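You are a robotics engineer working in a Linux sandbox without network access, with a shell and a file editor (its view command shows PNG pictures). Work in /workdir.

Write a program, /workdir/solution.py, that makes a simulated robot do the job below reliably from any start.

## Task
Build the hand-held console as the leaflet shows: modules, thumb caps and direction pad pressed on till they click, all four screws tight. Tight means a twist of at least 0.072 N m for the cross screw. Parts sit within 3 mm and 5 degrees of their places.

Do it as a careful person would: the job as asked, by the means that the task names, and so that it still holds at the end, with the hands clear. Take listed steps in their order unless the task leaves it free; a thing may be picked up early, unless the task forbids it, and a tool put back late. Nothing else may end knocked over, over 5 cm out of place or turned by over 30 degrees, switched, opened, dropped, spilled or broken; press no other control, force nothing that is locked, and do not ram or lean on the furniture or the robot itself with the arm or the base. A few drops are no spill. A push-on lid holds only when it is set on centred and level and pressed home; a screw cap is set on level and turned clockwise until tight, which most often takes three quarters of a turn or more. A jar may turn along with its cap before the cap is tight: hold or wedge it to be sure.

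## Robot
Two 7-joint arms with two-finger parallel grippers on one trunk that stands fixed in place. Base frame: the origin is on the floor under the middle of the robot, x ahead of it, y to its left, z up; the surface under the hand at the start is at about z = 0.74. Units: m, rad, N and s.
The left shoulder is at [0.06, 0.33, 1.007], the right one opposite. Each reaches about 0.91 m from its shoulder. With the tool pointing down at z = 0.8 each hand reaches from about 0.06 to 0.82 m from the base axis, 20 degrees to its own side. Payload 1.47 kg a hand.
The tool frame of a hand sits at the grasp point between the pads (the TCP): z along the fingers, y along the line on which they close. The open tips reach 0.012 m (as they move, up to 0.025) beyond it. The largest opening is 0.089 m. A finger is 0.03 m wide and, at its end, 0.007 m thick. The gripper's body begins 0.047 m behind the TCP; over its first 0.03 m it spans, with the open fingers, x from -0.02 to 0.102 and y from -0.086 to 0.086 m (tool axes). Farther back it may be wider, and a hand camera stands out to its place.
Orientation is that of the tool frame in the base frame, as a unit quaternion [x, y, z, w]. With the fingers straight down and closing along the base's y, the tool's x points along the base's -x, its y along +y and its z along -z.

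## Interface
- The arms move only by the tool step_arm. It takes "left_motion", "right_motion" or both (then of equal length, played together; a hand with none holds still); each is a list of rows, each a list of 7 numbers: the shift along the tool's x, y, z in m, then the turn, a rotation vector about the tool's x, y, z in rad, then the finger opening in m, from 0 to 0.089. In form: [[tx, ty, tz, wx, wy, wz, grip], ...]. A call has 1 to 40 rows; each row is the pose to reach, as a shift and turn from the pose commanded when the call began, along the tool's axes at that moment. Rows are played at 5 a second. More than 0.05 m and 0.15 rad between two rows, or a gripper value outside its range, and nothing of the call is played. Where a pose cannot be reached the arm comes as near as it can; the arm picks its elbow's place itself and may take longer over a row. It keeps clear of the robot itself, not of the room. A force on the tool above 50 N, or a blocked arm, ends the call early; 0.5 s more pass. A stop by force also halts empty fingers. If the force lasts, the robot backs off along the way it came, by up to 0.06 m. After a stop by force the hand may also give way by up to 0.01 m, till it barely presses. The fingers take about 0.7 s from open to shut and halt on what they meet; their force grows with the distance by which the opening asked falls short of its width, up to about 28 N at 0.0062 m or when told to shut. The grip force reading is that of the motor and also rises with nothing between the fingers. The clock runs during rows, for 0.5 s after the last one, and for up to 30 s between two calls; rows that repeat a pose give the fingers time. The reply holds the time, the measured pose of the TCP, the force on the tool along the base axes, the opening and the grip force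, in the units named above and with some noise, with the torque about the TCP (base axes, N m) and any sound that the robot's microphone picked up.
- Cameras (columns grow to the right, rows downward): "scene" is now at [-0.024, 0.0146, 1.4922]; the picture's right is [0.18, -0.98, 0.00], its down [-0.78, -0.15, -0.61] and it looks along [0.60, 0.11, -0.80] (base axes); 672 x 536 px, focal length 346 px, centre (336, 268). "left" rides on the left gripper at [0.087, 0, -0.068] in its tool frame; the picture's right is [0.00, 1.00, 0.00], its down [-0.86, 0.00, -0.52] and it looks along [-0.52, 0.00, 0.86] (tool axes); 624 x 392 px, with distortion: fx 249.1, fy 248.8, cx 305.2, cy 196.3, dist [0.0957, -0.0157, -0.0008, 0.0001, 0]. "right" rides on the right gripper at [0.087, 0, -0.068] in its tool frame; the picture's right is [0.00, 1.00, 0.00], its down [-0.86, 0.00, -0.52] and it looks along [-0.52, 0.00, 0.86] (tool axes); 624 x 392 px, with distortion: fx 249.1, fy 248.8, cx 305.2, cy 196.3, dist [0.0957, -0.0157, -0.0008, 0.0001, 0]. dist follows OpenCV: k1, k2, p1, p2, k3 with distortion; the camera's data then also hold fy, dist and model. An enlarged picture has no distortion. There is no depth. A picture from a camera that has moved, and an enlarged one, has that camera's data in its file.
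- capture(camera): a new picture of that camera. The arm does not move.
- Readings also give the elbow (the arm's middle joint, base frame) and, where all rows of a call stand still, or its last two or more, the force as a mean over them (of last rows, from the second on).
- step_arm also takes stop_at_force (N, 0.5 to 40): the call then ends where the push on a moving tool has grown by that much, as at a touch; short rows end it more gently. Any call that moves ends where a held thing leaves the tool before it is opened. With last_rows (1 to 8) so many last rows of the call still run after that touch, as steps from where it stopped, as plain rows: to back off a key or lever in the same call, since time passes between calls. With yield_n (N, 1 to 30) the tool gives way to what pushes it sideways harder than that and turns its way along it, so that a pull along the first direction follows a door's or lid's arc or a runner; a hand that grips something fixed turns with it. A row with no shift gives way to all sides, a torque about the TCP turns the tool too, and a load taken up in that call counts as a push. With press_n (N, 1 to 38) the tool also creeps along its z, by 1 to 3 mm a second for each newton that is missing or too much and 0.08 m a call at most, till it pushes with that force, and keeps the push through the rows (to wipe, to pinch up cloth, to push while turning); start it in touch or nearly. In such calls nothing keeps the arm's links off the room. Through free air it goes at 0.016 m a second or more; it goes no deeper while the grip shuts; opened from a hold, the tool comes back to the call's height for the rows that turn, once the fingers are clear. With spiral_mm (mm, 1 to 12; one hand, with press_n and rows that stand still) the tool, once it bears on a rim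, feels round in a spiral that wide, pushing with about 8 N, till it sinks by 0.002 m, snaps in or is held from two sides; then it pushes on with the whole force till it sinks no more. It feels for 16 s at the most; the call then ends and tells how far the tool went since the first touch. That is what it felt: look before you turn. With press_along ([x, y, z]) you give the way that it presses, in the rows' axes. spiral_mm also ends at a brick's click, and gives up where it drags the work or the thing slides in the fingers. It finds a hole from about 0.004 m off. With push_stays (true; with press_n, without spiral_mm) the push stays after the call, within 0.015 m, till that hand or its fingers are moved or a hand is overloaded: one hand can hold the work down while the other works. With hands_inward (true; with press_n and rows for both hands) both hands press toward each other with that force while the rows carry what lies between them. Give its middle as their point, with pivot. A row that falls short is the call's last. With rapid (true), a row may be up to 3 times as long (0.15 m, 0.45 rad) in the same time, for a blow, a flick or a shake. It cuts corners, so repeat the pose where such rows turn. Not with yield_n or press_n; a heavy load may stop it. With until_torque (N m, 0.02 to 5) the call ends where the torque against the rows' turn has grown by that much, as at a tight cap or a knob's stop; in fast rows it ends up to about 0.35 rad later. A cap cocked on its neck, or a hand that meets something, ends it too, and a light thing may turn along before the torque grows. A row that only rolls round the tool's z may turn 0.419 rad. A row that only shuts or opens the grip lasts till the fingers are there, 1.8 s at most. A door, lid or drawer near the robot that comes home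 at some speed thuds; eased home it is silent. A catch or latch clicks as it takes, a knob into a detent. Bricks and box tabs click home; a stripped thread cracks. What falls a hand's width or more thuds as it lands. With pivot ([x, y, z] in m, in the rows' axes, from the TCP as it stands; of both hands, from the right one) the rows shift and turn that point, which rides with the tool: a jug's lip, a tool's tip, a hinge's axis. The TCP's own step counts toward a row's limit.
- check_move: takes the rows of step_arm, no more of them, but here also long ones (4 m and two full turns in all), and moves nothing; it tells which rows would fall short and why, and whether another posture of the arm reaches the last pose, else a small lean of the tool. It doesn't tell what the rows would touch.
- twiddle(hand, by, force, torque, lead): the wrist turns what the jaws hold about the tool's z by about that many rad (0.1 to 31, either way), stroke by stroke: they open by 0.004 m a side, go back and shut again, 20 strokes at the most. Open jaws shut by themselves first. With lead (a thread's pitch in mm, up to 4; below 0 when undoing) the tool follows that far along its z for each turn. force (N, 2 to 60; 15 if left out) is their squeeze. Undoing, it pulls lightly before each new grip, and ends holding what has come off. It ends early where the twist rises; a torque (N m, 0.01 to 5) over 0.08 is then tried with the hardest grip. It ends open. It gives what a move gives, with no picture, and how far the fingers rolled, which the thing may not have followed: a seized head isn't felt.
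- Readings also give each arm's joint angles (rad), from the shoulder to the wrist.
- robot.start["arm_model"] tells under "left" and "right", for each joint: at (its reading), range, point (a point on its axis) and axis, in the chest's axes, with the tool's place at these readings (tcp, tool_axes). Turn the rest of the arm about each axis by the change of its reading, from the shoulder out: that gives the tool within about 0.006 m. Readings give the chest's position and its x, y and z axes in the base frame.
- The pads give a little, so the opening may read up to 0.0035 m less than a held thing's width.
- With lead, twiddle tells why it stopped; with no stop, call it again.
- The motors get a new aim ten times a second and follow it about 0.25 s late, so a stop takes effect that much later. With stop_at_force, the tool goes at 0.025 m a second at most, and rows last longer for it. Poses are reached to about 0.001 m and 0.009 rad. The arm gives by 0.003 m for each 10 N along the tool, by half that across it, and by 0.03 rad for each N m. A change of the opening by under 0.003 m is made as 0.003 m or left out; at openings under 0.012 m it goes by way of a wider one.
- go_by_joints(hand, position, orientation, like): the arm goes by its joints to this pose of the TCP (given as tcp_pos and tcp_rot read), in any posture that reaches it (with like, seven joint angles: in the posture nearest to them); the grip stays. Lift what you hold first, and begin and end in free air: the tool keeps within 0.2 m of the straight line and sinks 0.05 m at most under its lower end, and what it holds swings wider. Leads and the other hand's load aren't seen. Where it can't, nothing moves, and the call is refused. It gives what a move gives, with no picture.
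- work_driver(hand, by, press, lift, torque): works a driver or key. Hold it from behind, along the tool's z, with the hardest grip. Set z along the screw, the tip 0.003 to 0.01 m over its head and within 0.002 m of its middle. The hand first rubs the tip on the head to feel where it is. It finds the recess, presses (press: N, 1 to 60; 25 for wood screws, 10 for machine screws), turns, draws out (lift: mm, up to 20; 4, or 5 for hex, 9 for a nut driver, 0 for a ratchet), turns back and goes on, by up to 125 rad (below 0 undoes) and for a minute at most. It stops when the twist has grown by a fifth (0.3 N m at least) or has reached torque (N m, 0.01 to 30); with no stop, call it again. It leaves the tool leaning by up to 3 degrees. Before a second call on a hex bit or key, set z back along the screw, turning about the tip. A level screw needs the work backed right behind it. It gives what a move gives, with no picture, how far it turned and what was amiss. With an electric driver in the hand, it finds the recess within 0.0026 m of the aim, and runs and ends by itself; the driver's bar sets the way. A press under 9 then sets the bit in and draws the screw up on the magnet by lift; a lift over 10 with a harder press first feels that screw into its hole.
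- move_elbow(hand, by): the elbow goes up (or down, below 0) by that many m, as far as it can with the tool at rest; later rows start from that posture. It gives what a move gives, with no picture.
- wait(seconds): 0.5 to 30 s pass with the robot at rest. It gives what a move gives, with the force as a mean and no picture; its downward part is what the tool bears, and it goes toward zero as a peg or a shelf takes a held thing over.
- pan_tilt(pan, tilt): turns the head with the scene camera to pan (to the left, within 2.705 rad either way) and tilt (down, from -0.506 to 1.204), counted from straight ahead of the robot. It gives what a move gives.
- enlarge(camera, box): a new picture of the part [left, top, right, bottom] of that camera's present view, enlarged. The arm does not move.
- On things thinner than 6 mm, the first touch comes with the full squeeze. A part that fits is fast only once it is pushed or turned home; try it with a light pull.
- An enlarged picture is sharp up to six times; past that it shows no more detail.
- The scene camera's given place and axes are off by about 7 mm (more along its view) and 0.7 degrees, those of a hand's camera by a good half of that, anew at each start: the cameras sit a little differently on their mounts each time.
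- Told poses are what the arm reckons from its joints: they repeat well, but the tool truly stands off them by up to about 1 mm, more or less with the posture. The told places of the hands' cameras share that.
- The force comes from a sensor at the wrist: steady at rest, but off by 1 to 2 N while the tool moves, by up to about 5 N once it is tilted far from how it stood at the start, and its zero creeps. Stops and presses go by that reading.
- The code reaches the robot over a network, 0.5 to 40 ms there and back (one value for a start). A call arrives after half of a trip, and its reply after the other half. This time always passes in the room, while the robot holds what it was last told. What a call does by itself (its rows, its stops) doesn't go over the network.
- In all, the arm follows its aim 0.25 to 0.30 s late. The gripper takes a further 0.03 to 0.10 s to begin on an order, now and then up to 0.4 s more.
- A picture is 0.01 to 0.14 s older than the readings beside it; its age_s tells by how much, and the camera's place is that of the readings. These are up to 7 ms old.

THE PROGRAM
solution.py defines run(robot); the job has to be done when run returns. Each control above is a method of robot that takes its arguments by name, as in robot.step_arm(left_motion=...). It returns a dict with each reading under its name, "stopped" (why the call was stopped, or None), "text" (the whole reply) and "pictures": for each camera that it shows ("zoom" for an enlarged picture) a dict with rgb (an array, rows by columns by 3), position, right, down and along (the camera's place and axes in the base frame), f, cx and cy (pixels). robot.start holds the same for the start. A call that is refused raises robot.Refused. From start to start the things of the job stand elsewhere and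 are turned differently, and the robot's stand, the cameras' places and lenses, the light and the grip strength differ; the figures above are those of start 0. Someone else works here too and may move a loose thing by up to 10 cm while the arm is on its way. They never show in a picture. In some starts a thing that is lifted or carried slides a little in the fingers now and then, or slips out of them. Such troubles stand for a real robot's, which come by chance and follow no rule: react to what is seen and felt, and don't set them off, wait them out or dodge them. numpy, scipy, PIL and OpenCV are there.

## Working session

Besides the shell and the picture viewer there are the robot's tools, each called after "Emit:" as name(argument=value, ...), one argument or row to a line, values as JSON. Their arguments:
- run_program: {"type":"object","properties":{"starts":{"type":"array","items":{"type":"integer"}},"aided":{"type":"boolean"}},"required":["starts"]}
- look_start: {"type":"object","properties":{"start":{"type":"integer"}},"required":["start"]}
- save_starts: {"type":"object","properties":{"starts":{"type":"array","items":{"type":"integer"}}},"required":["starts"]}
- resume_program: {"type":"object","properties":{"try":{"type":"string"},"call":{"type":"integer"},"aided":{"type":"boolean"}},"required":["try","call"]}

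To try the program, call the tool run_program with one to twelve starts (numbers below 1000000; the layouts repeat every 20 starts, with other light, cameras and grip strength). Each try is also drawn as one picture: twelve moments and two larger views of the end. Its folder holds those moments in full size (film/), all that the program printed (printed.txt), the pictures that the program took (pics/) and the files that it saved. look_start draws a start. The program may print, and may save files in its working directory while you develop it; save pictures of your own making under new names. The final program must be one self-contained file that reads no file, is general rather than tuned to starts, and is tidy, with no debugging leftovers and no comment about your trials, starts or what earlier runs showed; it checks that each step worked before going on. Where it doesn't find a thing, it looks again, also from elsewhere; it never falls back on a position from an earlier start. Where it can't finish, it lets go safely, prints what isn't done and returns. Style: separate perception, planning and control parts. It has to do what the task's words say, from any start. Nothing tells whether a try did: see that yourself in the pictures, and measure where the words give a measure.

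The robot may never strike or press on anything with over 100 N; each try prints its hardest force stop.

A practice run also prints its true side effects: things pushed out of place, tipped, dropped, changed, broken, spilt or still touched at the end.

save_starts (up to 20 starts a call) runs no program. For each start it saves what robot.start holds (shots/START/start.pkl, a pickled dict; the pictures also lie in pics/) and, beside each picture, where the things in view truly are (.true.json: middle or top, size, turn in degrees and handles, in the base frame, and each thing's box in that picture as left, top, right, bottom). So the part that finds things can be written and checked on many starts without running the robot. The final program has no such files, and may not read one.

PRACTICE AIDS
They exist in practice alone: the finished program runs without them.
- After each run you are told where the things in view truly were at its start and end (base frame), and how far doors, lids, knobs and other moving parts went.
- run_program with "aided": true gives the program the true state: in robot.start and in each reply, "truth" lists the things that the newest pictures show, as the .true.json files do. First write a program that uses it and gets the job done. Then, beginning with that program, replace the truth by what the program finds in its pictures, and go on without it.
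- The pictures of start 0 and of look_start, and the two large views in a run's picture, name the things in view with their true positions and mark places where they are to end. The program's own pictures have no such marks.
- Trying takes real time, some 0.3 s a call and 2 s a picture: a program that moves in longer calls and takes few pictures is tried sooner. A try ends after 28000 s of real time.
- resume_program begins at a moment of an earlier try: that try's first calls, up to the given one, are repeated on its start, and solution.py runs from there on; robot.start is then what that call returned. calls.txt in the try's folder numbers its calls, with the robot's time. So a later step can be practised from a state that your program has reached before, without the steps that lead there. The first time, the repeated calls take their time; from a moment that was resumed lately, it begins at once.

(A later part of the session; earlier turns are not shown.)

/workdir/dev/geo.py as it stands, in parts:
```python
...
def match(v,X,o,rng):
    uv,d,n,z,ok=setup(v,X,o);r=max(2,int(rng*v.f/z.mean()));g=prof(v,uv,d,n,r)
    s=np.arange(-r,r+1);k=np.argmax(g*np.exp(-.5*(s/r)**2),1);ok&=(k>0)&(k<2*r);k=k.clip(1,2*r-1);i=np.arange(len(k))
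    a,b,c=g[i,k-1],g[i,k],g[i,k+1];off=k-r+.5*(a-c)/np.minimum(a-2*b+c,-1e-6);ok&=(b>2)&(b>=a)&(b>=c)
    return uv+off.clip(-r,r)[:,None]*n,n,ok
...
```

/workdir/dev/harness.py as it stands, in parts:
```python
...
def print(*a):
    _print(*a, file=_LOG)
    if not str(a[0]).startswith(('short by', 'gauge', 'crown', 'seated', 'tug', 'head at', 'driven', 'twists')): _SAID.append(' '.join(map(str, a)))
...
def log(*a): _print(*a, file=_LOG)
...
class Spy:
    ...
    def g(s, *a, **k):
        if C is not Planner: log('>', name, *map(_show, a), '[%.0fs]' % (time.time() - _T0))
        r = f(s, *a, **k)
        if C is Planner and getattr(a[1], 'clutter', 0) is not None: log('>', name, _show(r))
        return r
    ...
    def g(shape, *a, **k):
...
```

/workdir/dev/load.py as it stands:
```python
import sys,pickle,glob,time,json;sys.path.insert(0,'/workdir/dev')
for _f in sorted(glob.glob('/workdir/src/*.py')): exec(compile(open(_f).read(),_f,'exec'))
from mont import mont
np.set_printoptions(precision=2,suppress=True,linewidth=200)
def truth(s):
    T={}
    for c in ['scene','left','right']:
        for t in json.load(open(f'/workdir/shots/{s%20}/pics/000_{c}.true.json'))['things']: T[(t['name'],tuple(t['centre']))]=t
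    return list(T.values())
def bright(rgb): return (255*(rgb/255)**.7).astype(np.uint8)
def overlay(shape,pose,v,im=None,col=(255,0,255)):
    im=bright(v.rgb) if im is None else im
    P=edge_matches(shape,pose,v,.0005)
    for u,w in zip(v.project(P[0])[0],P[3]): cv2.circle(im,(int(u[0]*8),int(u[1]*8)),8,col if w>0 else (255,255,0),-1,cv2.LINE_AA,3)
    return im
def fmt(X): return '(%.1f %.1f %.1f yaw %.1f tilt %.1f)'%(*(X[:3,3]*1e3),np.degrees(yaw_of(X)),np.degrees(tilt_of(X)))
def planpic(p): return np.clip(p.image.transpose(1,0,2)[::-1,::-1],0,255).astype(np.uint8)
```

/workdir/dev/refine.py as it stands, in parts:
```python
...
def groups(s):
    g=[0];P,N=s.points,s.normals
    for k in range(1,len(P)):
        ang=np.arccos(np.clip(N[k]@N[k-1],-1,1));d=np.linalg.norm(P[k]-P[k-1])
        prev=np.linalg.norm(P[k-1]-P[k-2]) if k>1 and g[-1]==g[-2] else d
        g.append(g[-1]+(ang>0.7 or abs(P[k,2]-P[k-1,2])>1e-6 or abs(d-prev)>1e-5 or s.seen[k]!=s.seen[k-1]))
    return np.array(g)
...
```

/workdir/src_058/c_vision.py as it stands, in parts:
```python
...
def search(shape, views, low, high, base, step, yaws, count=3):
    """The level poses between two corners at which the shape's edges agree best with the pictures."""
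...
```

```bash
cd /workdir; for s in 33 37 22 49 20 38; do echo "== $s"; ./sm 058_start$s; done
```

```text
== 33
1:T 0 lay out the back shell;ck 118
124:T 1 speaker;sb 1.34;seat -0.34 -0.03 0.19 0.96;ck 157
175:T 2 speaker;sb -0.11;seat 0.41 0.28 -0.17 0.97;ck 194
224:T 3 battery;sb -0.28;seat 0.6 0.92 0.79 0.94;ck 236
277:T 4 main board;sb 0.7;seat -0.45 0.06 -0.32 0.82;ck 322
365:T 5 amplifier module;sb -0.42;430:crown -0.5142927637957762;seat -0.41 -0.02 -0.04 0.92;ck 383
439:T 6 processor module;sb -0.33;seat -0.59 0.03 -0.11 0.89;ck 429
494:T 7 screen;555:!the fingers met something beside the screen;598:!the fingers met something beside the screen;642:!the fingers met something beside the screen;689:!the fingers met something beside the screen;730:!the screen is no longer where it was;
== 37
1:T 0 lay out the back shell;ck 119
125:T 1 speaker;sb 0.06;seat -0.13 0.06 -0.24 0.92;ck 157
174:T 2 speaker;sb 0.51;seat 0.08 -0.14 0.03 0.95;ck 193
222:T 3 battery;sb 0.32;seat 0.07 0.75 0.66 0.81;ck 241
277:T 4 main board;sb 0.22;seat 0.34 0.02 -0.15 0.79;ck 326
365:T 5 amplifier module;sb 4.91;sb 0.71;437:crown 0.07245649414555633;seat -0.18 -0.03 0.08 0.99;ck 393
446:T 6 processor module;sb 2.71;seat -0.65 -0.1 -0.08 0.94;ck 445
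507:T 7 screen;597:!the fingers met something beside the screen;643:!the fingers met something beside the screen;689:!the fingers met something beside the screen;733:!the screen is no longer where it was;777:!the screen is no longer where it was;
== 22
1:T 0 lay out the back shell;ck 85
94:T 1 speaker;sb 1.12;seat -0.83 -0.22 -0.25 0.89;ck 122
143:T 2 speaker;sb 1.44;seat 0.38 0.03 -0.12 0.88;ck 158
191:T 3 battery;sb 2.15;sb 2.05;237:tug 0.4;sb 1.29;seat 0.43 0.73 0.27 0.86;ck 214
262:T 4 main board;sb 0.45;seat 0.38 -0.1 -0.2 0.89;ck 255
309:T 5 amplifier module;sb 4.01;sb 2.51;381:crown 5.351308846151981;384:!the amplifier module does not click home;440:!the console is no longer where it was;489:!the amplifier module is no longer where it was;537:!the fingers met something beside the amplifier module;585:!the fingers met something beside the amplifier module;
== 49
1:T 0 lay out the back shell;ck 88
98:T 1 speaker;119:!the speaker is no longer where it was;sb 0.37;seat -0.28 0.06 -0.15 0.9;ck 181
199:T 2 speaker;sb 0.1;seat 0.05 -0.08 0.02 0.88;ck 218
248:T 3 battery;sb 0.36;seat 0.52 0.4 1.47 0.73;ck 260
296:T 4 main board;sb 0.35;seat 0.5 0.41 0.03 0.88;ck 346
384:T 5 amplifier module;sb -0.32;453:crown 2.793881353121863;456:!the amplifier module does not click home;499:!the console is no longer where it was;554:!the console is no longer where it was;608:!the console is no longer where it was;625:!the hand met something on its way down;
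== 20
1:T 0 lay out the back shell;ck 97
101:T 1 speaker;sb 0.57;seat -0.2 0.3 -0.02 0.94;ck 135
151:T 2 speaker;178:!the speaker slipped out of the fingers;seat 0.1 0.1 -0.56 0.48;308:!no speaker is to be seen;348:!the speaker is no longer where it was;453:!no speaker is to be seen;546:!no speaker is to be seen;
== 38
1:T 0 lay out the back shell;ck 120
126:T 1 speaker;sb 1.14;seat -0.23 0.17 0.13 0.9;ck 158
175:T 2 speaker;sb 0.23;seat 0.27 -0.2 0.01 0.87;ck 195
223:T 3 battery;sb 0.35;seat 0.69 0.28 1.95 0.81;ck 232
272:T 4 main board;290:!no hand can bring the main board to its place;319:!no hand can bring the main board to its place;348:!no hand can bring the main board to its place;377:!no hand can bring the main board to its place;406:!no hand can bring the main board to its place;
```

```bash
cd /workdir && ./ln 058_start22 345 392 230; echo; ./ln 058_start49 420 462 230
```

```text
 #283 t320 step r 2x[0.19 0.28 2.54 -3.32 -2.11 -7.03 26.] sf6 p [447.4 78.9 789.7] F [-0.1 0.2 -0.1] M [-40. -40. -10.] w33.5 g27 
 #284 t322 step r 17x[0.04 0.04 10.01 0. 0. 0. 26.] sf3.0 p [447.5 78.7 786.8] F [0.3 0.3 0.3] M [-50. 0. 0.] w33.5 g28 STOP9
 #285 t324 step r 7x[0 26.] {pn17, 'yield_n': 1} p [448.1 80.4 784.4] F [-1.7 -2. 17.] M [-140. -40. 50.] w33.8 g27 
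 #286 t326 step r 5x[0 26.] {pn15, 'yield_n': 1} p [448.1 80.3 784.3] F [1.2 0.9 14.4] M [-150. 0. 40.] w33.8 g28 
 #287 t328 step r 5x[0 26.] {pn8, 'yield_n': 1} p [447.9 80. 784.4] F [1.4 1.3 8.5] M [-30. -70. 30.] w33.8 g27 
 #288 t329 step r 5x[0 26.] {pn3, 'yield_n': 1} p [447. 79.3 784.5] F [0.6 0.2 4.2] M [-80. -10. -10.] w33.5 g27 
 #289 t331 step r 5x[0 26.] {pn1, 'yield_n': 1} p [446.5 78.2 785.1] F [-0.2 1.2 1.3] M [30. 0. 0.] w33.5 g27 
 #290 t332 step r 2x[0 26.] p [446.7 78. 785.2] F [-0.5 0.9 1.2] M [10. -10. 0.] w33.5 g27 
short by 4.01
 #291 t349 step r 7x[0 26.] {pn14, 'spiral_mm': 2.5} p [444.6 76.1 783.7] F [2. -1. 6.6] M [-30. -20. 180.] w33.5 g28 the right tool went since the first touch: [-0.0024, -0.0022, -0.0012] 
 #292 t350 step r 2x[0 26.] p [444.6 76.1 783.7] F [1.7 -0.9 7.] M [-70. -20. 160.] w33.5 g27 
short by 2.51
 #293 t352 step r 7x[0 26.] {pn17, 'yield_n': 1} p [444.6 76.6 781.6] F [-0.5 0.5 14.6] M [-60. -80. 70.] w33.5 g27 
 #294 t354 step r 7x[0 26.] {pn21, 'yield_n': 1} p [444.4 76.4 780.6] F [0.4 -0.3 20.4] M [-60. 40. 100.] w33.5 g28 
 #295 t355 step r 5x[0 26.] {pn15, 'yield_n': 1} p [444.4 76.3 780.6] F [1.3 2.2 13.9] M [-10. -70. 60.] w33.5 g28 
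 #296 t357 step r 5x[0 26.] {pn8, 'yield_n': 1} p [444.3 76.1 780.6] F [-0.1 0.1 9.1] M [170. -120. 50.] w33.5 g27 
 #297 t358 step r 5x[0 26.] {pn3, 'yield_n': 1} p [443.6 75.3 781.] F [0.9 0. 4.] M [70. -90. 20.] w33.5 g27 
 #298 t360 step r 5x[0 26.] {pn1, 'yield_n': 1} p [442.3 76.1 781.3] F [0.3 -0.4 -0.7] M [-40. 0. 30.] w33.5 g28 
 #299 t361 step r 2x[0 40.5] p [443.3 76.2 781.4] F [0.3 0.2 0.1] M [-30. 20. -20.] w40.3 g0 
 #300 t362 step r 5x[-0. 0. -12. 0. 0. 0. 40.5] p [442.7 76. 793.6] F [0.1 0.2 0.1] M [-30. 0. -10.] w40.3 g0 
 #301 t363 step r 3x[-0.07 0.07 -37.37 0. 0. 0. 40.5] p [442.4 75.7 830.6] F [0. 0.1 0.4] M [-10. -30. -10.] w40.3 g0 
> press_home right amplifier module (448.4 72.7 753.6 yaw -24.7 tilt 0.6) [446s]
 #302 t365 step r 2x[0 0.] p [442.4 75.8 830.6] F [0.1 -0.2 0.2] M [30. -10. -10.] w0.0 g19 
 #303 t366 step r 1x[7.26 -0.2 -0.44 1.86 1.81 0. 0.] p [449.7 73.7 830.7] F [0. 0.1 0.2] M [-10. -30. -10.] w0.0 g20 
 #304 t367 step r 3x[-0.05 0.17 25.91 0.46 0.45 0. 0.] sf5 p [449.3 72.7 805.2] F [0.2 0.1 0.4] M [-20. 0. -10.] w0.0 g19 
 #305 t369 step r 21x[0.01 -0.01 20. 0. 0. 0. 0.] sf3.0 p [449.9 73.2 799.3] F [0.2 -0.1 0.9] M [-10. 20. -10.] w0.0 g20 STOP9
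 #306 t371 step r 7x[0 0.] {pn10, 'yield_n': 1} p [450.5 74. 799.1] F [-0.6 -0.4 10.1] M [-50. -20. -10.] w0.0 g19 
 #307 t373 step r 7x[0 0.] {pn18, 'yield_n': 1} p [450.4 73.9 798.8] F [-0.5 0. 16.7] M [-20. -70. 10.] w0.0 g20 
 #308 t375 step r 7x[0 0.] {pn26, 'yield_n': 1} p [450.5 73.8 798.5] F [-0.3 0.4 24.6] M [-30. -90. 20.] w0.0 g22 
 #309 t377 step r 7x[0 0.] {pn34, 'yield_n': 1} p [450. 73.8 798.2] F [0.8 0.7 31.8] M [10. -210. 0.] w0.0 g22 
 #310 t379 step r 5x[0 0.] {pn25, 'yield_n': 1} p [449.3 73.5 798.3] F [-0.5 0.4 26.4] M [-10. -140. 0.] w0.0 g21 
 #311 t380 step r 5x[0 0.] {pn15, 'yield_n': 1} p [449. 73.2 798.5] F [0.2 1.3 15.7] M [50. -70. 20.] w0.0 g19 
 #312 t382 step r 5x[0 0.] {pn8, 'yield_n': 1} p [448.8 72.9 798.8] F [1.1 1.5 8.4] M [20. -70. 0.] w0.0 g20 
 #313 t383 step r 5x[0 0.] {pn3, 'yield_n': 1} p [448. 72. 798.8] F [0.5 0.2 4.1] M [20. -10. 0.] w0.0 g20 
 #314 t385 step r 5x[0 0.] {pn1, 'yield_n': 1} p [447.4 71.3 799.] F [0.6 0.7 0.9] M [-40. -20. -10.] w0.0 g19 
 #315 t386 step r 2x[0 0.] p [447.4 71.3 799.] F [0.2 0. 0.8] M [-20. 0. -10.] w0.0 g19 
crown 5.351308846151981
 #316 t387 step r 5x[0. 0. -12. 0. 0. 0. 0.] p [447.1 71.1 810.7] F [0.5 0.1 0.1] M [-20. 50. -10.] w0.0 g20 
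 #317 t388 step r 2x[0.82 -0.57 -20.93 0. 0. 0. 0.] p [446.3 71.6 831.] F [0.2 0. -0.4] M [-10. 10. -10.] w0.0 g20 
setback: the amplifier module does not click home
> take_stock [463s]
> clear_hands [463s]
 #318 t389 step r 2x[0 8.] p [446.7 70.9 831.6] F [0.2 0.2 0.] M [-50. 10. -10.] w7.9 g0 
 #319 t391 step r 4x[0. 0. -12. 0. 0. 0. 8.] p [446.5 70.9 843.8] F [0.3 0. 0.1] M [10. 30. -20.] w7.9 g0 
> look_over_bench [464s]
 #320 t393 go_b r [0.59 -0.17 -0. 2.49 -0.02 0.79 1.22] p [385.1 -115.8 884.4] F [0.4 0. -0.1] M [-10. 30. -10.] w7.9 g0 
 #321 t394 go_b r [0.09 -0.73 0.01 2.79 0. 1.05 0.92] p [323.4 -303.4 922.5] F [-0.1 0. -0.3] M [-10. -30. -10.] w7.9 g0 
 #322 t396 go_b r [-0.66 -0.78 -0.01 2.7 -0.01 1.21 0.35] p [262.7 -491.1 962.3] F [0.3 0. 0.1] M [-20. 20. -20.] w7.9 g0 

 #374 t417 step r 2x[-0.45 -0.34 2.62 -6.01 -8.29 -3.57 26.] sf6 p [477. 104.8 791.7] F [0.2 0.4 0.] M [-70. 40. 10.] w34.0 g18 
 #375 t420 step r 17x[-0.03 -0.08 9.68 0. 0. 0. 26.] sf3.0 p [477.3 104.7 789.1] F [0.7 0.3 0.3] M [-40. 70. 10.] w34.0 g18 STOP10
 #376 t422 step r 7x[0 26.] {pn17, 'yield_n': 1} p [477.7 106.9 783.] F [-1.4 0.9 12.7] M [-80. 10. 0.] w34.0 g18 
 #377 t423 step r 5x[0 26.] {pn15, 'yield_n': 1} p [477.7 106.9 783.] F [-1.1 0.2 15.5] M [-130. 40. 20.] w34.0 g18 
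 #378 t425 step r 5x[0 26.] {pn8, 'yield_n': 1} p [477.6 106.8 783.] F [0.1 1.2 8.4] M [0. -40. -10.] w34.0 g18 
 #379 t426 step r 5x[0 26.] {pn3, 'yield_n': 1} p [476.4 105.6 783.2] F [0.2 0.3 4.7] M [-80. 0. 0.] w34.0 g18 
 #380 t428 step r 5x[0 26.] {pn1, 'yield_n': 1} p [476. 104.8 783.2] F [0.5 0.4 1.2] M [-10. 10. 0.] w34.0 g18 
 #381 t429 step r 2x[0 26.] p [476. 104.9 783.2] F [0.2 0. 0.9] M [-10. 30. 10.] w34.0 g18 
short by -0.32
 #382 t431 step r 7x[0 26.] {pn17, 'yield_n': 1} p [477.7 106.8 782.9] F [-0.7 0.1 16.5] M [-100. 50. 0.] w34.0 g19 
 #383 t433 step r 7x[0 26.] {pn21, 'yield_n': 1} p [477.7 106.8 782.6] F [-1.6 -0.8 21.9] M [-60. 30. 10.] w34.0 g18 
 #384 t434 step r 5x[0 26.] {pn15, 'yield_n': 1} p [477.8 106.8 782.6] F [-0.9 -0.4 16.3] M [40. -30. 20.] w34.0 g18 
 #385 t436 step r 5x[0 26.] {pn8, 'yield_n': 1} p [476.9 105.8 782.3] F [-0.9 -0.6 9.] M [30. -20. 30.] w34.0 g18 
 #386 t438 step r 5x[0 26.] {pn3, 'yield_n': 1} p [476.2 105.4 782.6] F [0.9 1.1 2.7] M [120. -50. 0.] w34.0 g18 
 #387 t439 step r 5x[0 26.] {pn1, 'yield_n': 1} p [475.7 104.7 782.5] F [1.4 1.2 2.4] M [100. 0. -10.] w34.0 g18 
 #388 t440 step r 2x[0 40.5] p [475.3 103.9 782.] F [0. 0.5 0.] M [-70. 0. -10.] w40.8 g0 
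 #389 t442 step r 5x[0. 0. -12. 0. 0. 0. 40.5] p [475.3 104. 794.] F [0.2 0.1 -0.2] M [-20. 50. 0.] w40.8 g0 
 #390 t443 step r 3x[0.89 0.21 -37.09 0. 0. 0. 40.5] p [475.8 104.5 830.2] F [-0.1 0.3 -0.6] M [-40. -10. 10.] w40.8 g0 
> press_home right amplifier module (484.1 101.2 754.6 yaw -23.1 tilt 1.5) [509s]
 #391 t444 step r 2x[0 0.] p [475.8 104.5 830.2] F [0.2 0.3 -0.1] M [-50. 20. 10.] w0.0 g15 
 #392 t445 step r 1x[8.37 -0.14 -0.2 5.75 -24.08 -0.07 0.] p [483.2 100.9 830.9] F [0.5 0. 0.3] M [0. 80. 0.] w0.0 g15 
 #393 t447 step r 3x[-0.01 -0.12 24.84 -0.43 -0.04 -0.01 0.] sf5 p [483.2 101.5 806.2] F [0.1 0.3 0.2] M [-40. 10. 10.] w0.0 g15 
 #394 t449 step r 21x[-0. 0.01 20. 0. 0. 0. 0.] sf3.0 p [483.8 101.5 799.8] F [0.6 -0.1 1.] M [-10. 120. 10.] w0.0 g15 STOP10
 #395 t451 step r 7x[0 0.] {pn10, 'yield_n': 1} p [484.2 102.6 799.2] F [-0.3 0.5 9.6] M [-80. -30. 10.] w0.0 g16 
 #396 t453 step r 7x[0 0.] {pn18, 'yield_n': 1} p [484. 102.4 798.9] F [1. 1.1 16.] M [-40. -90. 30.] w0.0 g16 
 #397 t455 step r 7x[0 0.] {pn26, 'yield_n': 1} p [483.6 102.6 798.3] F [-1.8 -0.4 25.7] M [-40. -120. 10.] w0.0 g17 
 #398 t457 step r 7x[0 0.] {pn34, 'yield_n': 1} p [483.1 102.4 798.] F [0.1 0.7 31.2] M [10. -220. 30.] w0.0 g17 
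 #399 t459 step r 5x[0 0.] {pn25, 'yield_n': 1} p [482.8 102.3 798.3] F [-0.5 1.1 25.8] M [30. -240. 10.] w0.0 g17 
 #400 t460 step r 5x[0 0.] {pn15, 'yield_n': 1} p [482.3 102. 798.4] F [-1.4 -0.1 18.] M [-30. -120. 0.] w0.0 g17 
 #401 t462 step r 5x[0 0.] {pn8, 'yield_n': 1} p [482.1 101.5 798.6] F [-1. 0.3 9.4] M [-70. -90. 0.] w0.0 g15 
 #402 t464 step r 5x[0 0.] {pn3, 'yield_n': 1} p [481.7 101. 798.8] F [-0.6 0.5 4.4] M [-30. -80. 10.] w0.0 g15 
 #403 t465 step r 5x[0 0.] {pn1, 'yield_n': 1} p [481.4 100.4 798.8] F [-0.6 -0.2 1.] M [10. -60. 10.] w0.0 g15 
 #404 t466 step r 2x[0 0.] p [481.6 100.6 798.8] F [-0.5 0.1 0.3] M [-30. -50. 10.] w0.0 g15 
crown 2.793881353121863
 #405 t468 step r 4x[-0. -0. -12. 0. 0. 0. 0.] p [480.9 100.1 810.4] F [0.2 0.4 -0.2] M [-50. 40. 0.] w0.0 g15 
 #406 t468 step r 2x[1.06 -0.71 -21.51 0. 0. 0. 0.] p [480.7 100.4 831.7] F [0. 0.1 -0.3] M [-20. 10. 0.] w0.0 g15 
setback: the amplifier module does not click home
> take_stock [528s]
> clear_hands [528s]
 #407 t470 step r 2x[0 8.] p [480.5 100.5 831.8] F [0. 0.2 -0.2] M [-30. 10. 0.] w8.0 g0 
 #408 t471 step r 5x[0. 0. -12. 0. 0. 0. 8.] p [480.2 100.2 844.1] F [-0.3 0. 0.1] M [10. -40. -10.] w8.0 g0 
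> look_over_bench [529s]
 #409 t473 go_b r [0.71 -0.06 -0.11 2.37 -0.04 0.81 1.23] p [410.3 -94.7 884.2] F [-0.2 0.2 0.3] M [-20. -10. 10.] w8.0 g0 
```

```bash
cd /workdir && ./ln 058_start22 309 345 200 | grep -v "go_b"; ./ln 058_start22 392 440 200 | grep -v "go_b"; cat dev/mont.py
```

```text
TASK 5 fit the amplifier module
> install amplifier module [375s]
> bring amplifier module [375s]
> fetch amplifier module [375s]
> find amplifier module [375s]
> find_on_bench amplifier module [375s]
> candidates amplifier module [375s]
> inspect amplifier module (630.6 48.4 740.1 yaw 80.4 tilt 0.2) [376s]
 recognise amplifier module [257, 258] (628.8 45.6 737.8 yaw 79.7 tilt 0.5) q1.00 s203 rating 1.00 moved 
 best_turn amplifier module [259] (628.8 45.5 737.9 yaw 79.7 tilt 0.5) q1.00 s108 rating 1.00 moved [-0.05 -0.02 0.09 0.26 0.89 -0.33]
> to_seat way 0.20 right w34 slant 0.00 to (453.4 75.9 753.2 yaw -23.0 tilt 0.3)
> pick amplifier module way 0.20 right w34 slant 0.00 to (453.4 75.9 753.2 yaw -23.0 tilt 0.3) [382s]
 #261 t297 step r 2x[0 46.] p [618.8 -10.1 819.8] F [0.1 0.1 0.1] M [-30. -10. 0.] w45.7 g0 
 track amplifier module [262] (628.6 45.2 738.1 yaw 79.6 tilt 0.3) q1.00 s108 moved [-0.41 0.1 0.23 -4.39 1.25 -1.91]
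 #263 t298 step r 1x[-0.02 0.11 -10.52 0. 0. 0. 46.] p [617.9 -10.6 828.9] F [0.1 0.1 0.2] M [0. 0. 0.] w45.7 g0 
 #264 t299 step r 2x[50.48 1.03 -1.07 6.59 -0.01 6.68 46.] p [628.2 39.7 830.9] F [0.2 -0.1 0.3] M [10. 10. 0.] w45.7 g0 
 #265 t302 step r 5x[-0.33 -0.4 40.26 -0.16 1.03 -0.24 46.] sf5 p [627.7 39.1 790.8] F [0.2 -0.2 0.3] M [30. 20. 0.] w45.7 g0 
 settle_fit amplifier module [262, 266] (628.1 44.9 736.8 yaw 79.3 tilt 0.8) q0.77 s165 moved [-0.39 0.44 -1.36 14.92 7.07 -4.69]
 settle_fit amplifier module [266] (628.1 45.0 736.9 yaw 79.5 tilt 0.3) q0.95 s101 moved [0.16 0.02 0.15 -6.91 -3.64 3.96]
 #267 t303 step r 2x[-0.24 -0.11 1.14 13.6 -6.09 2.16 46.] sf6 p [628.1 38.9 788.9] F [0.2 0.1 0.3] M [-30. 10. 0.] w45.7 g0 
 #268 t307 step r 17x[0.13 0.11 24.42 0.21 -0.53 0.47 46.] sf3.5 p [627.8 38.7 764.8] F [0. -0.1 0.3] M [0. -20. 0.] w45.7 g0 
 #269 t308 step r 5x[0 26.] p [627.6 38.5 765.1] F [-0.1 -0.2 0.1] M [0. -20. 0.] w33.5 g27 
 #270 t309 step r 3x[-0.05 -0.06 -6. 0. 0. 0. 26.] sf8 p [627.9 38.8 771.5] F [0.2 0.1 0.] M [-10. 0. -20.] w33.5 g27 
 #271 t311 step r 5x[-0.46 -0.64 -63.82 0. 0. 0. 26.] p [627.5 39.1 835.2] F [0.2 -0.1 -0.4] M [0. 10. -20.] w33.5 g28 
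> offer right amplifier module (33.2 4.0 15.8 yaw -0.0) [391s]
 held_fit amplifier module [273] (397.0 99.7 806.2 yaw -22.8 tilt 0.8) q0.95 s80 moved [-0.47 -0.38 -0.23 -12.04 7.82 0.06]
 track main board [274, 275] (422.6 88.8 750.4 yaw -23.1 tilt 0.3) q0.90 s201 moved [-0.24 -0.16 0.04 -1.55 -4.14 -0.64]
 #276 t316 step r 3x[61.08 0.66 0.51 7.83 -6.16 3.75 26.] p [447.5 79.2 834.7] F [0. -0.1 -0.1] M [10. -20. -10.] w33.5 g27 
 #277 t318 step r 5x[-0.06 0.28 41.96 -0.58 -0.95 -0.56 26.] sf5 p [446.8 79.1 792.2] F [0. 0.3 0.3] M [-60. -30. 0.] w33.5 g27 
 held_fit amplifier module [278] (453.2 76.1 764.5 yaw -23.5 tilt 0.7) q0.94 s79 moved [0.12 0.02 -0.2 3.06 3.53 3.81]
 settle_fit main board [274, 275, 279, 280, 281] (422.8 88.8 750.5 yaw -23.0 tilt 0.3) q0.87 s435 moved [0.21 0.01 0.11 -0. -1.27 0.36]
> lower right amplifier module (446.3 78.5 780.3 yaw -22.7 tilt 179.7) [401s]
 #282 t319 step r 2x[0 26.] p [446.8 79. 792.3] F [0. 0. -0.1] M [-20. -30. 0.] w33.5 g28 
 #283 t320 step r 2x[0.19 0.28 2.54 -3.32 -2.11 -7.03 26.] sf6 p [447.4 78.9 789.7] F [-0.1 0.2 -0.1] M [-40. -40. -10.] w33.5 g27 
 #324 t398 pan_ r [-1.18 -0.34 -0.01 2.28 -0.01 1.2 0.01] {'pan': 0.1, 'tilt': 0.88} p [201. -678.5 1000.6] F [0.2 0. -0.1] M [-10. 10. -10.] w7.9 g0 
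 head [2.43 -1.95 0.78 1.56 9.11 4.29] 6
> find_console [475s]
 #338 t409 step r 2x[0 89.] p [380.2 37.6 903.2] F [0.3 0. 0.4] M [-30. 30. 10.] w88.9 g0 
 track back shell [339, 340] (417.9 81.7 738.0 yaw -24.5 tilt 0.2) q0.90 s480 moved [0.73 2.13 0.5 1.11 -2.9 14.61]
> install amplifier module [484s]
> bring amplifier module [484s]
> fetch amplifier module [484s]
> find amplifier module [484s]
> find_again amplifier module (448.4 72.7 753.6 yaw -24.7 tilt 0.6) [484s]
> inspect amplifier module (448.4 72.7 740.0 yaw -24.7) [484s]
 #349 t421 step l 2x[0.2 44.8 0.07 -1.1 -0.81 1.06 89.] p [388.3 115.3 859.8] F [-0.7 0.3 -0.9] M [-60. -120. 20.] w88.9 g0 
 recognise amplifier module [347, 348, 350, 351] (448.7 71.0 757.7 yaw -24.3 tilt 14.9) q0.69 s285 rating 0.69 moved 
 best_turn amplifier module [352, 347, 348, 350, 351] (448.8 70.9 757.7 yaw -24.3 tilt 15.2) q0.63 s327 rating 0.63 moved [0.09 0.02 -0.06 -3.08 -5.43 -1.47]
> pick amplifier module way 0.43 right w34 slant 0.00 to (449.7 71.6 753.9 yaw -24.5 tilt 0.2) [504s]
 #359 t441 step r 2x[0 46.] p [388. 100. 822.8] F [0.1 0.1 0.2] M [-40. 0. -10.] w45.7 g0 
 settle_fit amplifier module [360] (449.2 70.5 756.3 yaw -24.5 tilt 14.8) q1.00 s108 moved [0.15 -0.17 -1.5 15.49 7.56 -2.66]
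 #361 t442 step r 1x[2.81 0.2 -10.3 0. 0. 0. 46.] p [388.1 99.7 833.5] F [0.1 -0.1 0.1] M [-10. 0. 0.] w45.7 g0 
 #362 t443 step r 2x[52.26 0.4 14.85 15.56 -8.63 0.67 46.] p [437.2 77.3 833.] F [0. 0.1 0.1] M [-30. -10. -10.] w45.7 g0 
 #363 t444 step r 3x[-6.74 0.08 25.76 0.6 0.9 -0.48 46.] sf5 p [437.7 76.7 806.3] F [0.3 -0.1 0.3] M [-10. 40. 0.] w45.7 g0 
 settle_fit amplifier module [360, 364] (449.3 70.6 756.4 yaw -24.7 tilt 15.1) q0.96 s206 moved [0.08 0.15 0.09 10.15 -5.58 -3.71]
 settle_fit amplifier module [364] (449.6 70.7 756.8 yaw -24.5 tilt 15.3) q0.94 s100 moved [0.27 0.17 0.3 -2.21 -4.3 4.05]
 #365 t448 step r 17x[-6.51 0.2 23.86 7.88 5.05 5.45 46.] sf3.5 p [437.1 76.9 781.3] F [0.3 0.1 0.3] M [-40. 30. -10.] w45.7 g0 
 #366 t450 step r 5x[0 26.] p [437.1 76.8 782.6] F [0.2 -0.2 2.8] M [-70. 70. -10.] w33.8 g27 
 #367 t452 step r 4x[1.56 -0.04 -5.79 0. 0. 0. 26.] sf8 p [436.8 76.2 787.3] F [0.3 0. -0.6] M [-10. 30. 0.] w33.8 g27 
 #368 t453 step r 4x[12.49 -0.35 -46.37 0. 0. 0. 26.] p [436.4 76. 835.4] F [0.4 0.1 -0.8] M [-50. 40. -10.] w33.8 g28 
> offer right amplifier module (33.1 4.0 15.8 yaw -0.0) [517s]
 #369 t454 step r 3x[-51.36 -1.18 -13.39 -6.14 -262.05 -4.14 26.] p [389.3 99.9 835.2] F [0.7 0.4 -0.6] M [-40. 90. 0.] w33.8 g27 
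 held_fit amplifier module [370] (395.3 96.4 806.3 yaw -25.1 tilt 0.7) q0.80 s74 moved [0.18 -0.11 -0.08 8.37 7.22 5.81]
 track main board [371, 372] (417.5 82.1 751.0 yaw -23.4 tilt 0.1) q0.16 s35 moved [-0.48 -3.77 -0.01 0.66 1.64 19.11]
setback: the console is no longer where it was
import sys,glob
from PIL import Image
def mont(files,out,cols=2,scale=1.0,gain=1.0):
    ims=[Image.open(f).convert('RGB') if isinstance(f,str) else Image.fromarray(f) for f in files]
    w=int(max(i.width for i in ims)*scale);h=int(max(i.height for i in ims)*scale)
    M=Image.new('RGB',(w*cols,h*((len(ims)+cols-1)//cols)))
    for k,i in enumerate(ims):
        if scale!=1: i=i.resize((int(i.width*scale),int(i.height*scale)),Image.LANCZOS)
        if gain!=1: i=i.point(lambda v:int(255*(v/255)**(1/gain)))
        M.paste(i,((k%cols)*w,(k//cols)*h))
    M.save(out)
if __name__=='__main__':
    mont(sys.argv[4:],'/workdir/pics/m.png',int(sys.argv[1]),float(sys.argv[2]),float(sys.argv[3]))
```

```bash
cd /workdir && python3 dev/fv.py 058_start22 274 275 278 360
```

```text
(no output)
```

View /workdir/pics/m.png

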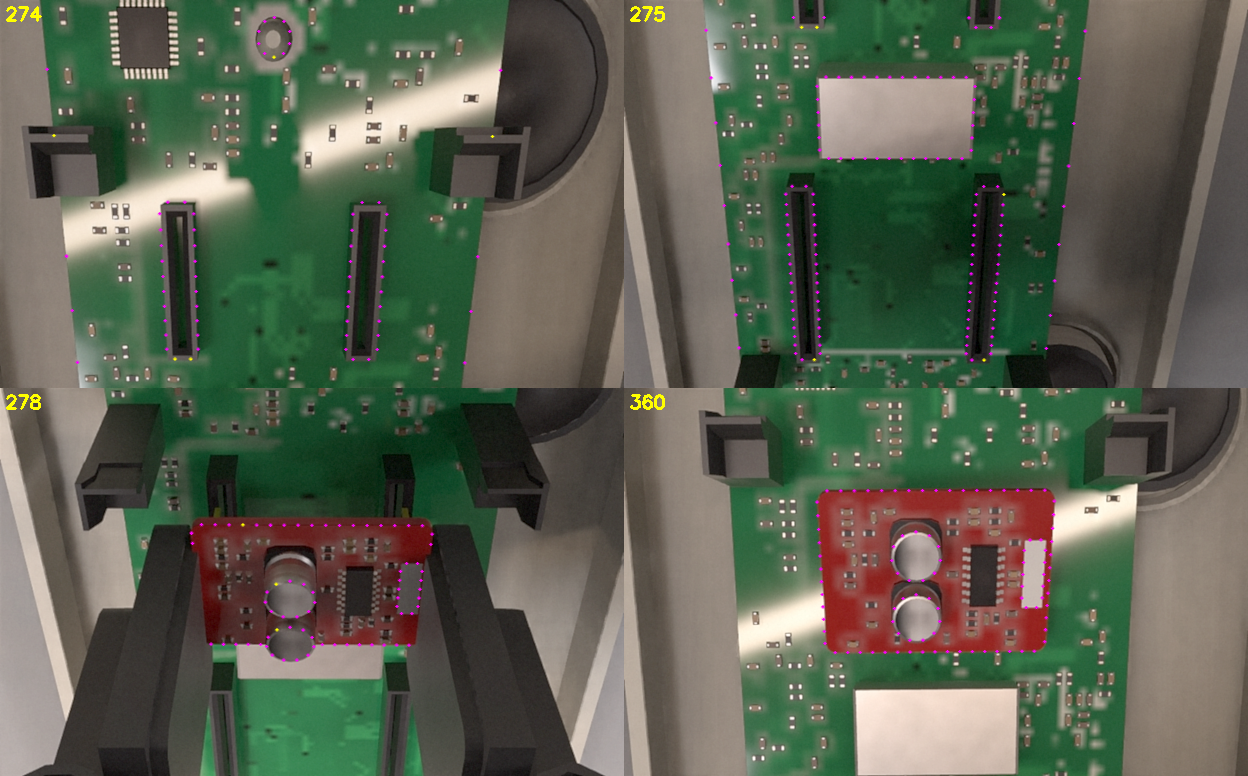

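```bash
cd /workdir && cat > dev/mods.py <<'EOF'
import re,glob,sys
for d in sorted(sum((glob.glob('runs/%s*'%a) for a in sys.argv[2:]),[])):
    L=open(d+'/log.txt').read().split('\n')
    for i,l in enumerate(L):
        m=re.match(r'> lower \w+ (%s) module \(([-\d.]+) ([-\d.]+) ([-\d.]+)'%sys.argv[1],l)
        if not m: continue
        tx,ty,tz=map(float,m.groups()[1:]); out=[]
        for k in L[i+1:i+60]:
            if k.startswith('>') : break
            p=re.search(r' p \[([^\]]*)\] F \[([^\]]*)\].* w([\d.]+) g(\d+)',k)
            if not p: continue
            x,y,z=map(float,p.group(1).split()); pn=re.search(r"press_n': (\d+)",k)
            tag='T' if 'STOP' in k else 'S' if 'spiral' in k else ('p'+pn.group(1) if pn and (int(pn.group(1))>15 or pn.group(1)=='1') else None)
            if tag: out.append('%s%s %.1f(%.1f,%.1f)'%(tag,'*' if 'snap' in k else '',z-tz,x-tx,y-ty)); g=p.group(4)
            elif 'snap' in k: out.append('*')
        rest=[k for k in L[i+1:i+90] if k.startswith(('crown','setback'))][:1]
        print(d[5:],'g'+g,' '.join(out),[r[:11] for r in rest])
EOF
python3 dev/mods.py amplifier 049 052 054 056 058; echo; python3 dev/mods.py processor 049 052 054 056 058
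```

```text
049_start1 g19 T 7.5(0.6,1.0) p1 6.7(-0.4,0.1) []
049_start2 g28 T 7.7(0.1,-0.6) p1 5.3(-0.6,-1.5) []
049_start4 g28 T 8.0(0.3,0.8) p1 7.4(-0.6,-0.2) []
049_start5 g27 T 6.9(0.2,-0.8) p1 5.9(-0.1,-0.5) []
052_start23 g27 T 7.2(0.8,1.7) S 3.7(3.6,0.2) p17 3.4(3.4,0.1) p21* 0.8(3.5,0.2) p1 0.9(2.4,-1.6) []
052_start26 g16 T 7.0(0.7,0.0) S 0.1(2.4,-1.6) p17 -1.7(2.6,-1.4) p21 -2.7(2.4,-1.4) p1 -2.4(1.6,-2.6) ['setback: th']
052_start27 g27 T 11.9(1.6,-0.5) T 6.4(1.9,1.4) S 4.4(0.1,2.7) S 3.5(2.5,5.5) p17 3.2(2.6,4.9) p21 2.8(2.4,4.9) p1 2.9(0.6,6.5) ['setback: th']
052_start28 g21 T 5.6(0.2,-1.2) S 0.4(2.0,-2.3) p17* -0.7(2.8,-1.7) p1 -0.6(1.9,-0.2) ['setback: th']
052_start29 g21 T 7.4(-0.1,-0.3) S 3.6(-0.1,-3.5) p17* 0.8(-0.1,-3.2) p1 0.9(-1.8,-4.3) ['setback: th']
052_start30 g27 T 12.7(0.2,1.4) S 12.5(-0.1,1.4) ['setback: th']
052_start30 g27 T 13.0(0.8,2.1) S 12.9(-0.2,6.6) ['setback: th']
052_start30 g28 T 12.5(0.2,1.9) S 12.3(-2.5,0.6) ['setback: th']
052_start30 g26 T 12.7(0.7,0.8) S 11.8(-1.6,-0.4) S 11.9(-0.4,0.1) ['setback: th']
052_start31 g22 T 7.6(1.2,1.5) T* 1.8(0.6,1.3) []
052_start32 g19 T 7.4(1.5,1.5) T* 1.2(-0.4,1.4) ['setback: th']
054_start30 g25 T 6.2(1.3,1.6) p17 2.7(3.4,2.6) p18* 0.0(3.5,2.2) p1 0.0(1.0,0.6) []
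056_start30 g28 T 7.1(0.3,1.7) p17 3.9(1.9,2.8) p1 4.0(-1.0,1.4) p17* 2.0(0.7,2.8) p1 1.9(-1.3,1.2) []
058_start21 g27 T 7.6(1.0,0.9) p17 3.1(1.3,2.0) p1 3.1(-0.3,0.5) p17* 0.8(0.8,1.4) p1 1.1(-0.7,-0.1) ['crown -0.03']
058_start22 g28 T 6.5(1.2,0.2) p17 4.1(1.8,1.9) p1 4.8(0.2,-0.3) S 3.4(-1.7,-2.4) p17 1.3(-1.7,-1.9) p21 0.3(-1.9,-2.1) p1 1.0(-4.0,-2.4) ['crown 5.351']
058_start33 g19 T 6.9(0.5,0.2) p17 3.5(1.0,0.5) * p1 0.5(0.2,-0.3) ['crown -0.51']
058_start34 g22 T 6.7(0.5,1.7) p17 2.9(1.0,2.3) * p1 0.9(0.0,0.7) ['crown -0.42']
058_start35 g28 T 7.1(-0.2,-0.3) p17* 0.9(0.6,0.4) p1 0.9(-1.8,-1.1) ['crown 0.234']
058_start36 g27 T 6.9(-0.1,-1.2) p17 3.0(0.1,0.9) p1 2.7(-1.6,-0.9) p17 2.4(-0.9,-0.1) p21 0.8(-1.3,-0.1) p1 1.0(-2.7,-1.8) ['crown 0.036']
058_start37 g22 T 7.1(0.1,1.8) p17 6.1(1.1,3.1) p1 6.1(-0.7,1.1) S 2.1(-0.1,-0.2) p17* 0.9(-0.3,-0.4) p1 0.7(-1.8,-2.0) ['crown 0.072']
058_start39 g23 T 7.3(0.5,1.3) p17* 1.0(0.5,2.4) p1 1.2(-0.6,1.5) ['crown 0.787']
058_start47 g27 T 6.3(1.1,-0.6) p17 3.0(2.8,0.1) p1 2.0(0.8,0.3) p17 1.4(1.9,0.4) p21 1.0(2.0,0.5) p1 1.4(-0.2,2.2) ['crown 0.459']
058_start49 g18 T 6.7(0.1,-0.1) p17 0.6(0.5,2.1) p1 0.8(-1.2,0.0) p17 0.5(0.5,2.0) p21 0.2(0.5,2.0) p1 0.1(-1.5,-0.1) ['crown 2.793']

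049_start1 g18 T 6.7(0.6,0.2) p1 5.9(0.7,-0.2) ['setback: th']
049_start2 g27 T 6.8(-0.4,-0.5) p1 5.9(-0.7,-1.2) []
049_start4 g22 T 6.8(1.0,0.8) p1 5.4(-0.1,0.6) []
049_start5 g28 T 6.9(-1.2,-1.0) p1 5.1(-1.5,-1.6) []
052_start23 g28 T 6.6(0.5,1.6) S 3.5(4.8,-0.5) p17 3.3(4.9,-0.4) p21 3.1(4.9,-0.4) p1 3.3(3.8,-1.6) []
052_start26 g19 T 7.1(0.3,0.7) S 1.1(2.8,2.7) p17 0.6(3.0,2.5) p21 -2.0(3.0,2.9) p1 -1.7(1.3,0.6) []
052_start28 g22 T 6.6(-0.5,0.1) S 1.5(-3.8,1.2) p17 1.3(-3.7,1.3) p21 1.3(-3.6,1.3) p1 2.0(-5.5,-0.4) []
052_start31 g23 T 7.4(0.4,0.5) S 3.5(3.6,-0.9) p17* 1.0(3.6,-0.5) p1 1.6(2.7,-1.5) ['setback: th']
052_start32 g19 T 6.9(1.2,1.9) S 2.9(5.9,1.5) p17* 0.7(5.7,1.5) p1 1.4(4.4,-0.9) []
054_start30 g28 T 7.5(1.1,1.8) p17 1.1(1.8,2.1) p18 1.0(1.9,2.2) p26 1.0(1.8,2.2) p34 0.9(1.9,2.2) p25 1.0(1.9,2.2) p1 1.3(-0.7,0.3) ['crown 0.290']
054_start30 g28 T 6.2(-1.1,0.1) p17 4.9(0.6,-0.6) T* 0.1(-0.9,-2.5) []
056_start30 g28 T 7.6(0.2,1.8) p18* 1.7(0.9,2.6) p1 1.5(-1.0,0.9) []
058_start21 g28 T 7.5(0.9,1.4) p18* 1.1(1.4,1.9) p1 1.4(-0.4,0.1) []
058_start33 g17 T 6.7(0.4,-0.4) p18* 0.6(1.2,0.6) p1 0.8(-1.1,-1.0) ['setback: th']
058_start34 g21 T 6.2(-0.1,0.8) p18 5.2(1.1,1.6) p1 4.0(-0.6,-0.3) p18* 0.3(0.6,1.6) p1 0.3(-1.1,-0.3) []
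058_start35 g21 T 5.6(1.4,-1.4) p18 4.4(2.2,-2.2) p1 4.7(1.1,-0.3) T* -0.4(2.1,-1.6) []
058_start36 g28 T 6.8(-0.4,-0.2) p18* 0.8(0.0,0.1) p1 0.9(-1.1,-1.3) []
058_start37 g28 T 6.9(0.6,1.1) p18 5.8(1.8,2.2) p1 3.8(0.7,0.9) p18* 1.0(1.1,1.7) p1 1.4(0.2,0.6) []
058_start39 g18 T 6.8(0.3,1.1) p18 5.0(1.7,1.9) p1 5.5(0.4,0.8) T* 1.4(-0.2,0.3) ['crown 0.327']
058_start47 g28 T 6.0(1.2,0.4) p18* -0.1(2.7,0.1) p1 0.2(0.4,0.5) []
```

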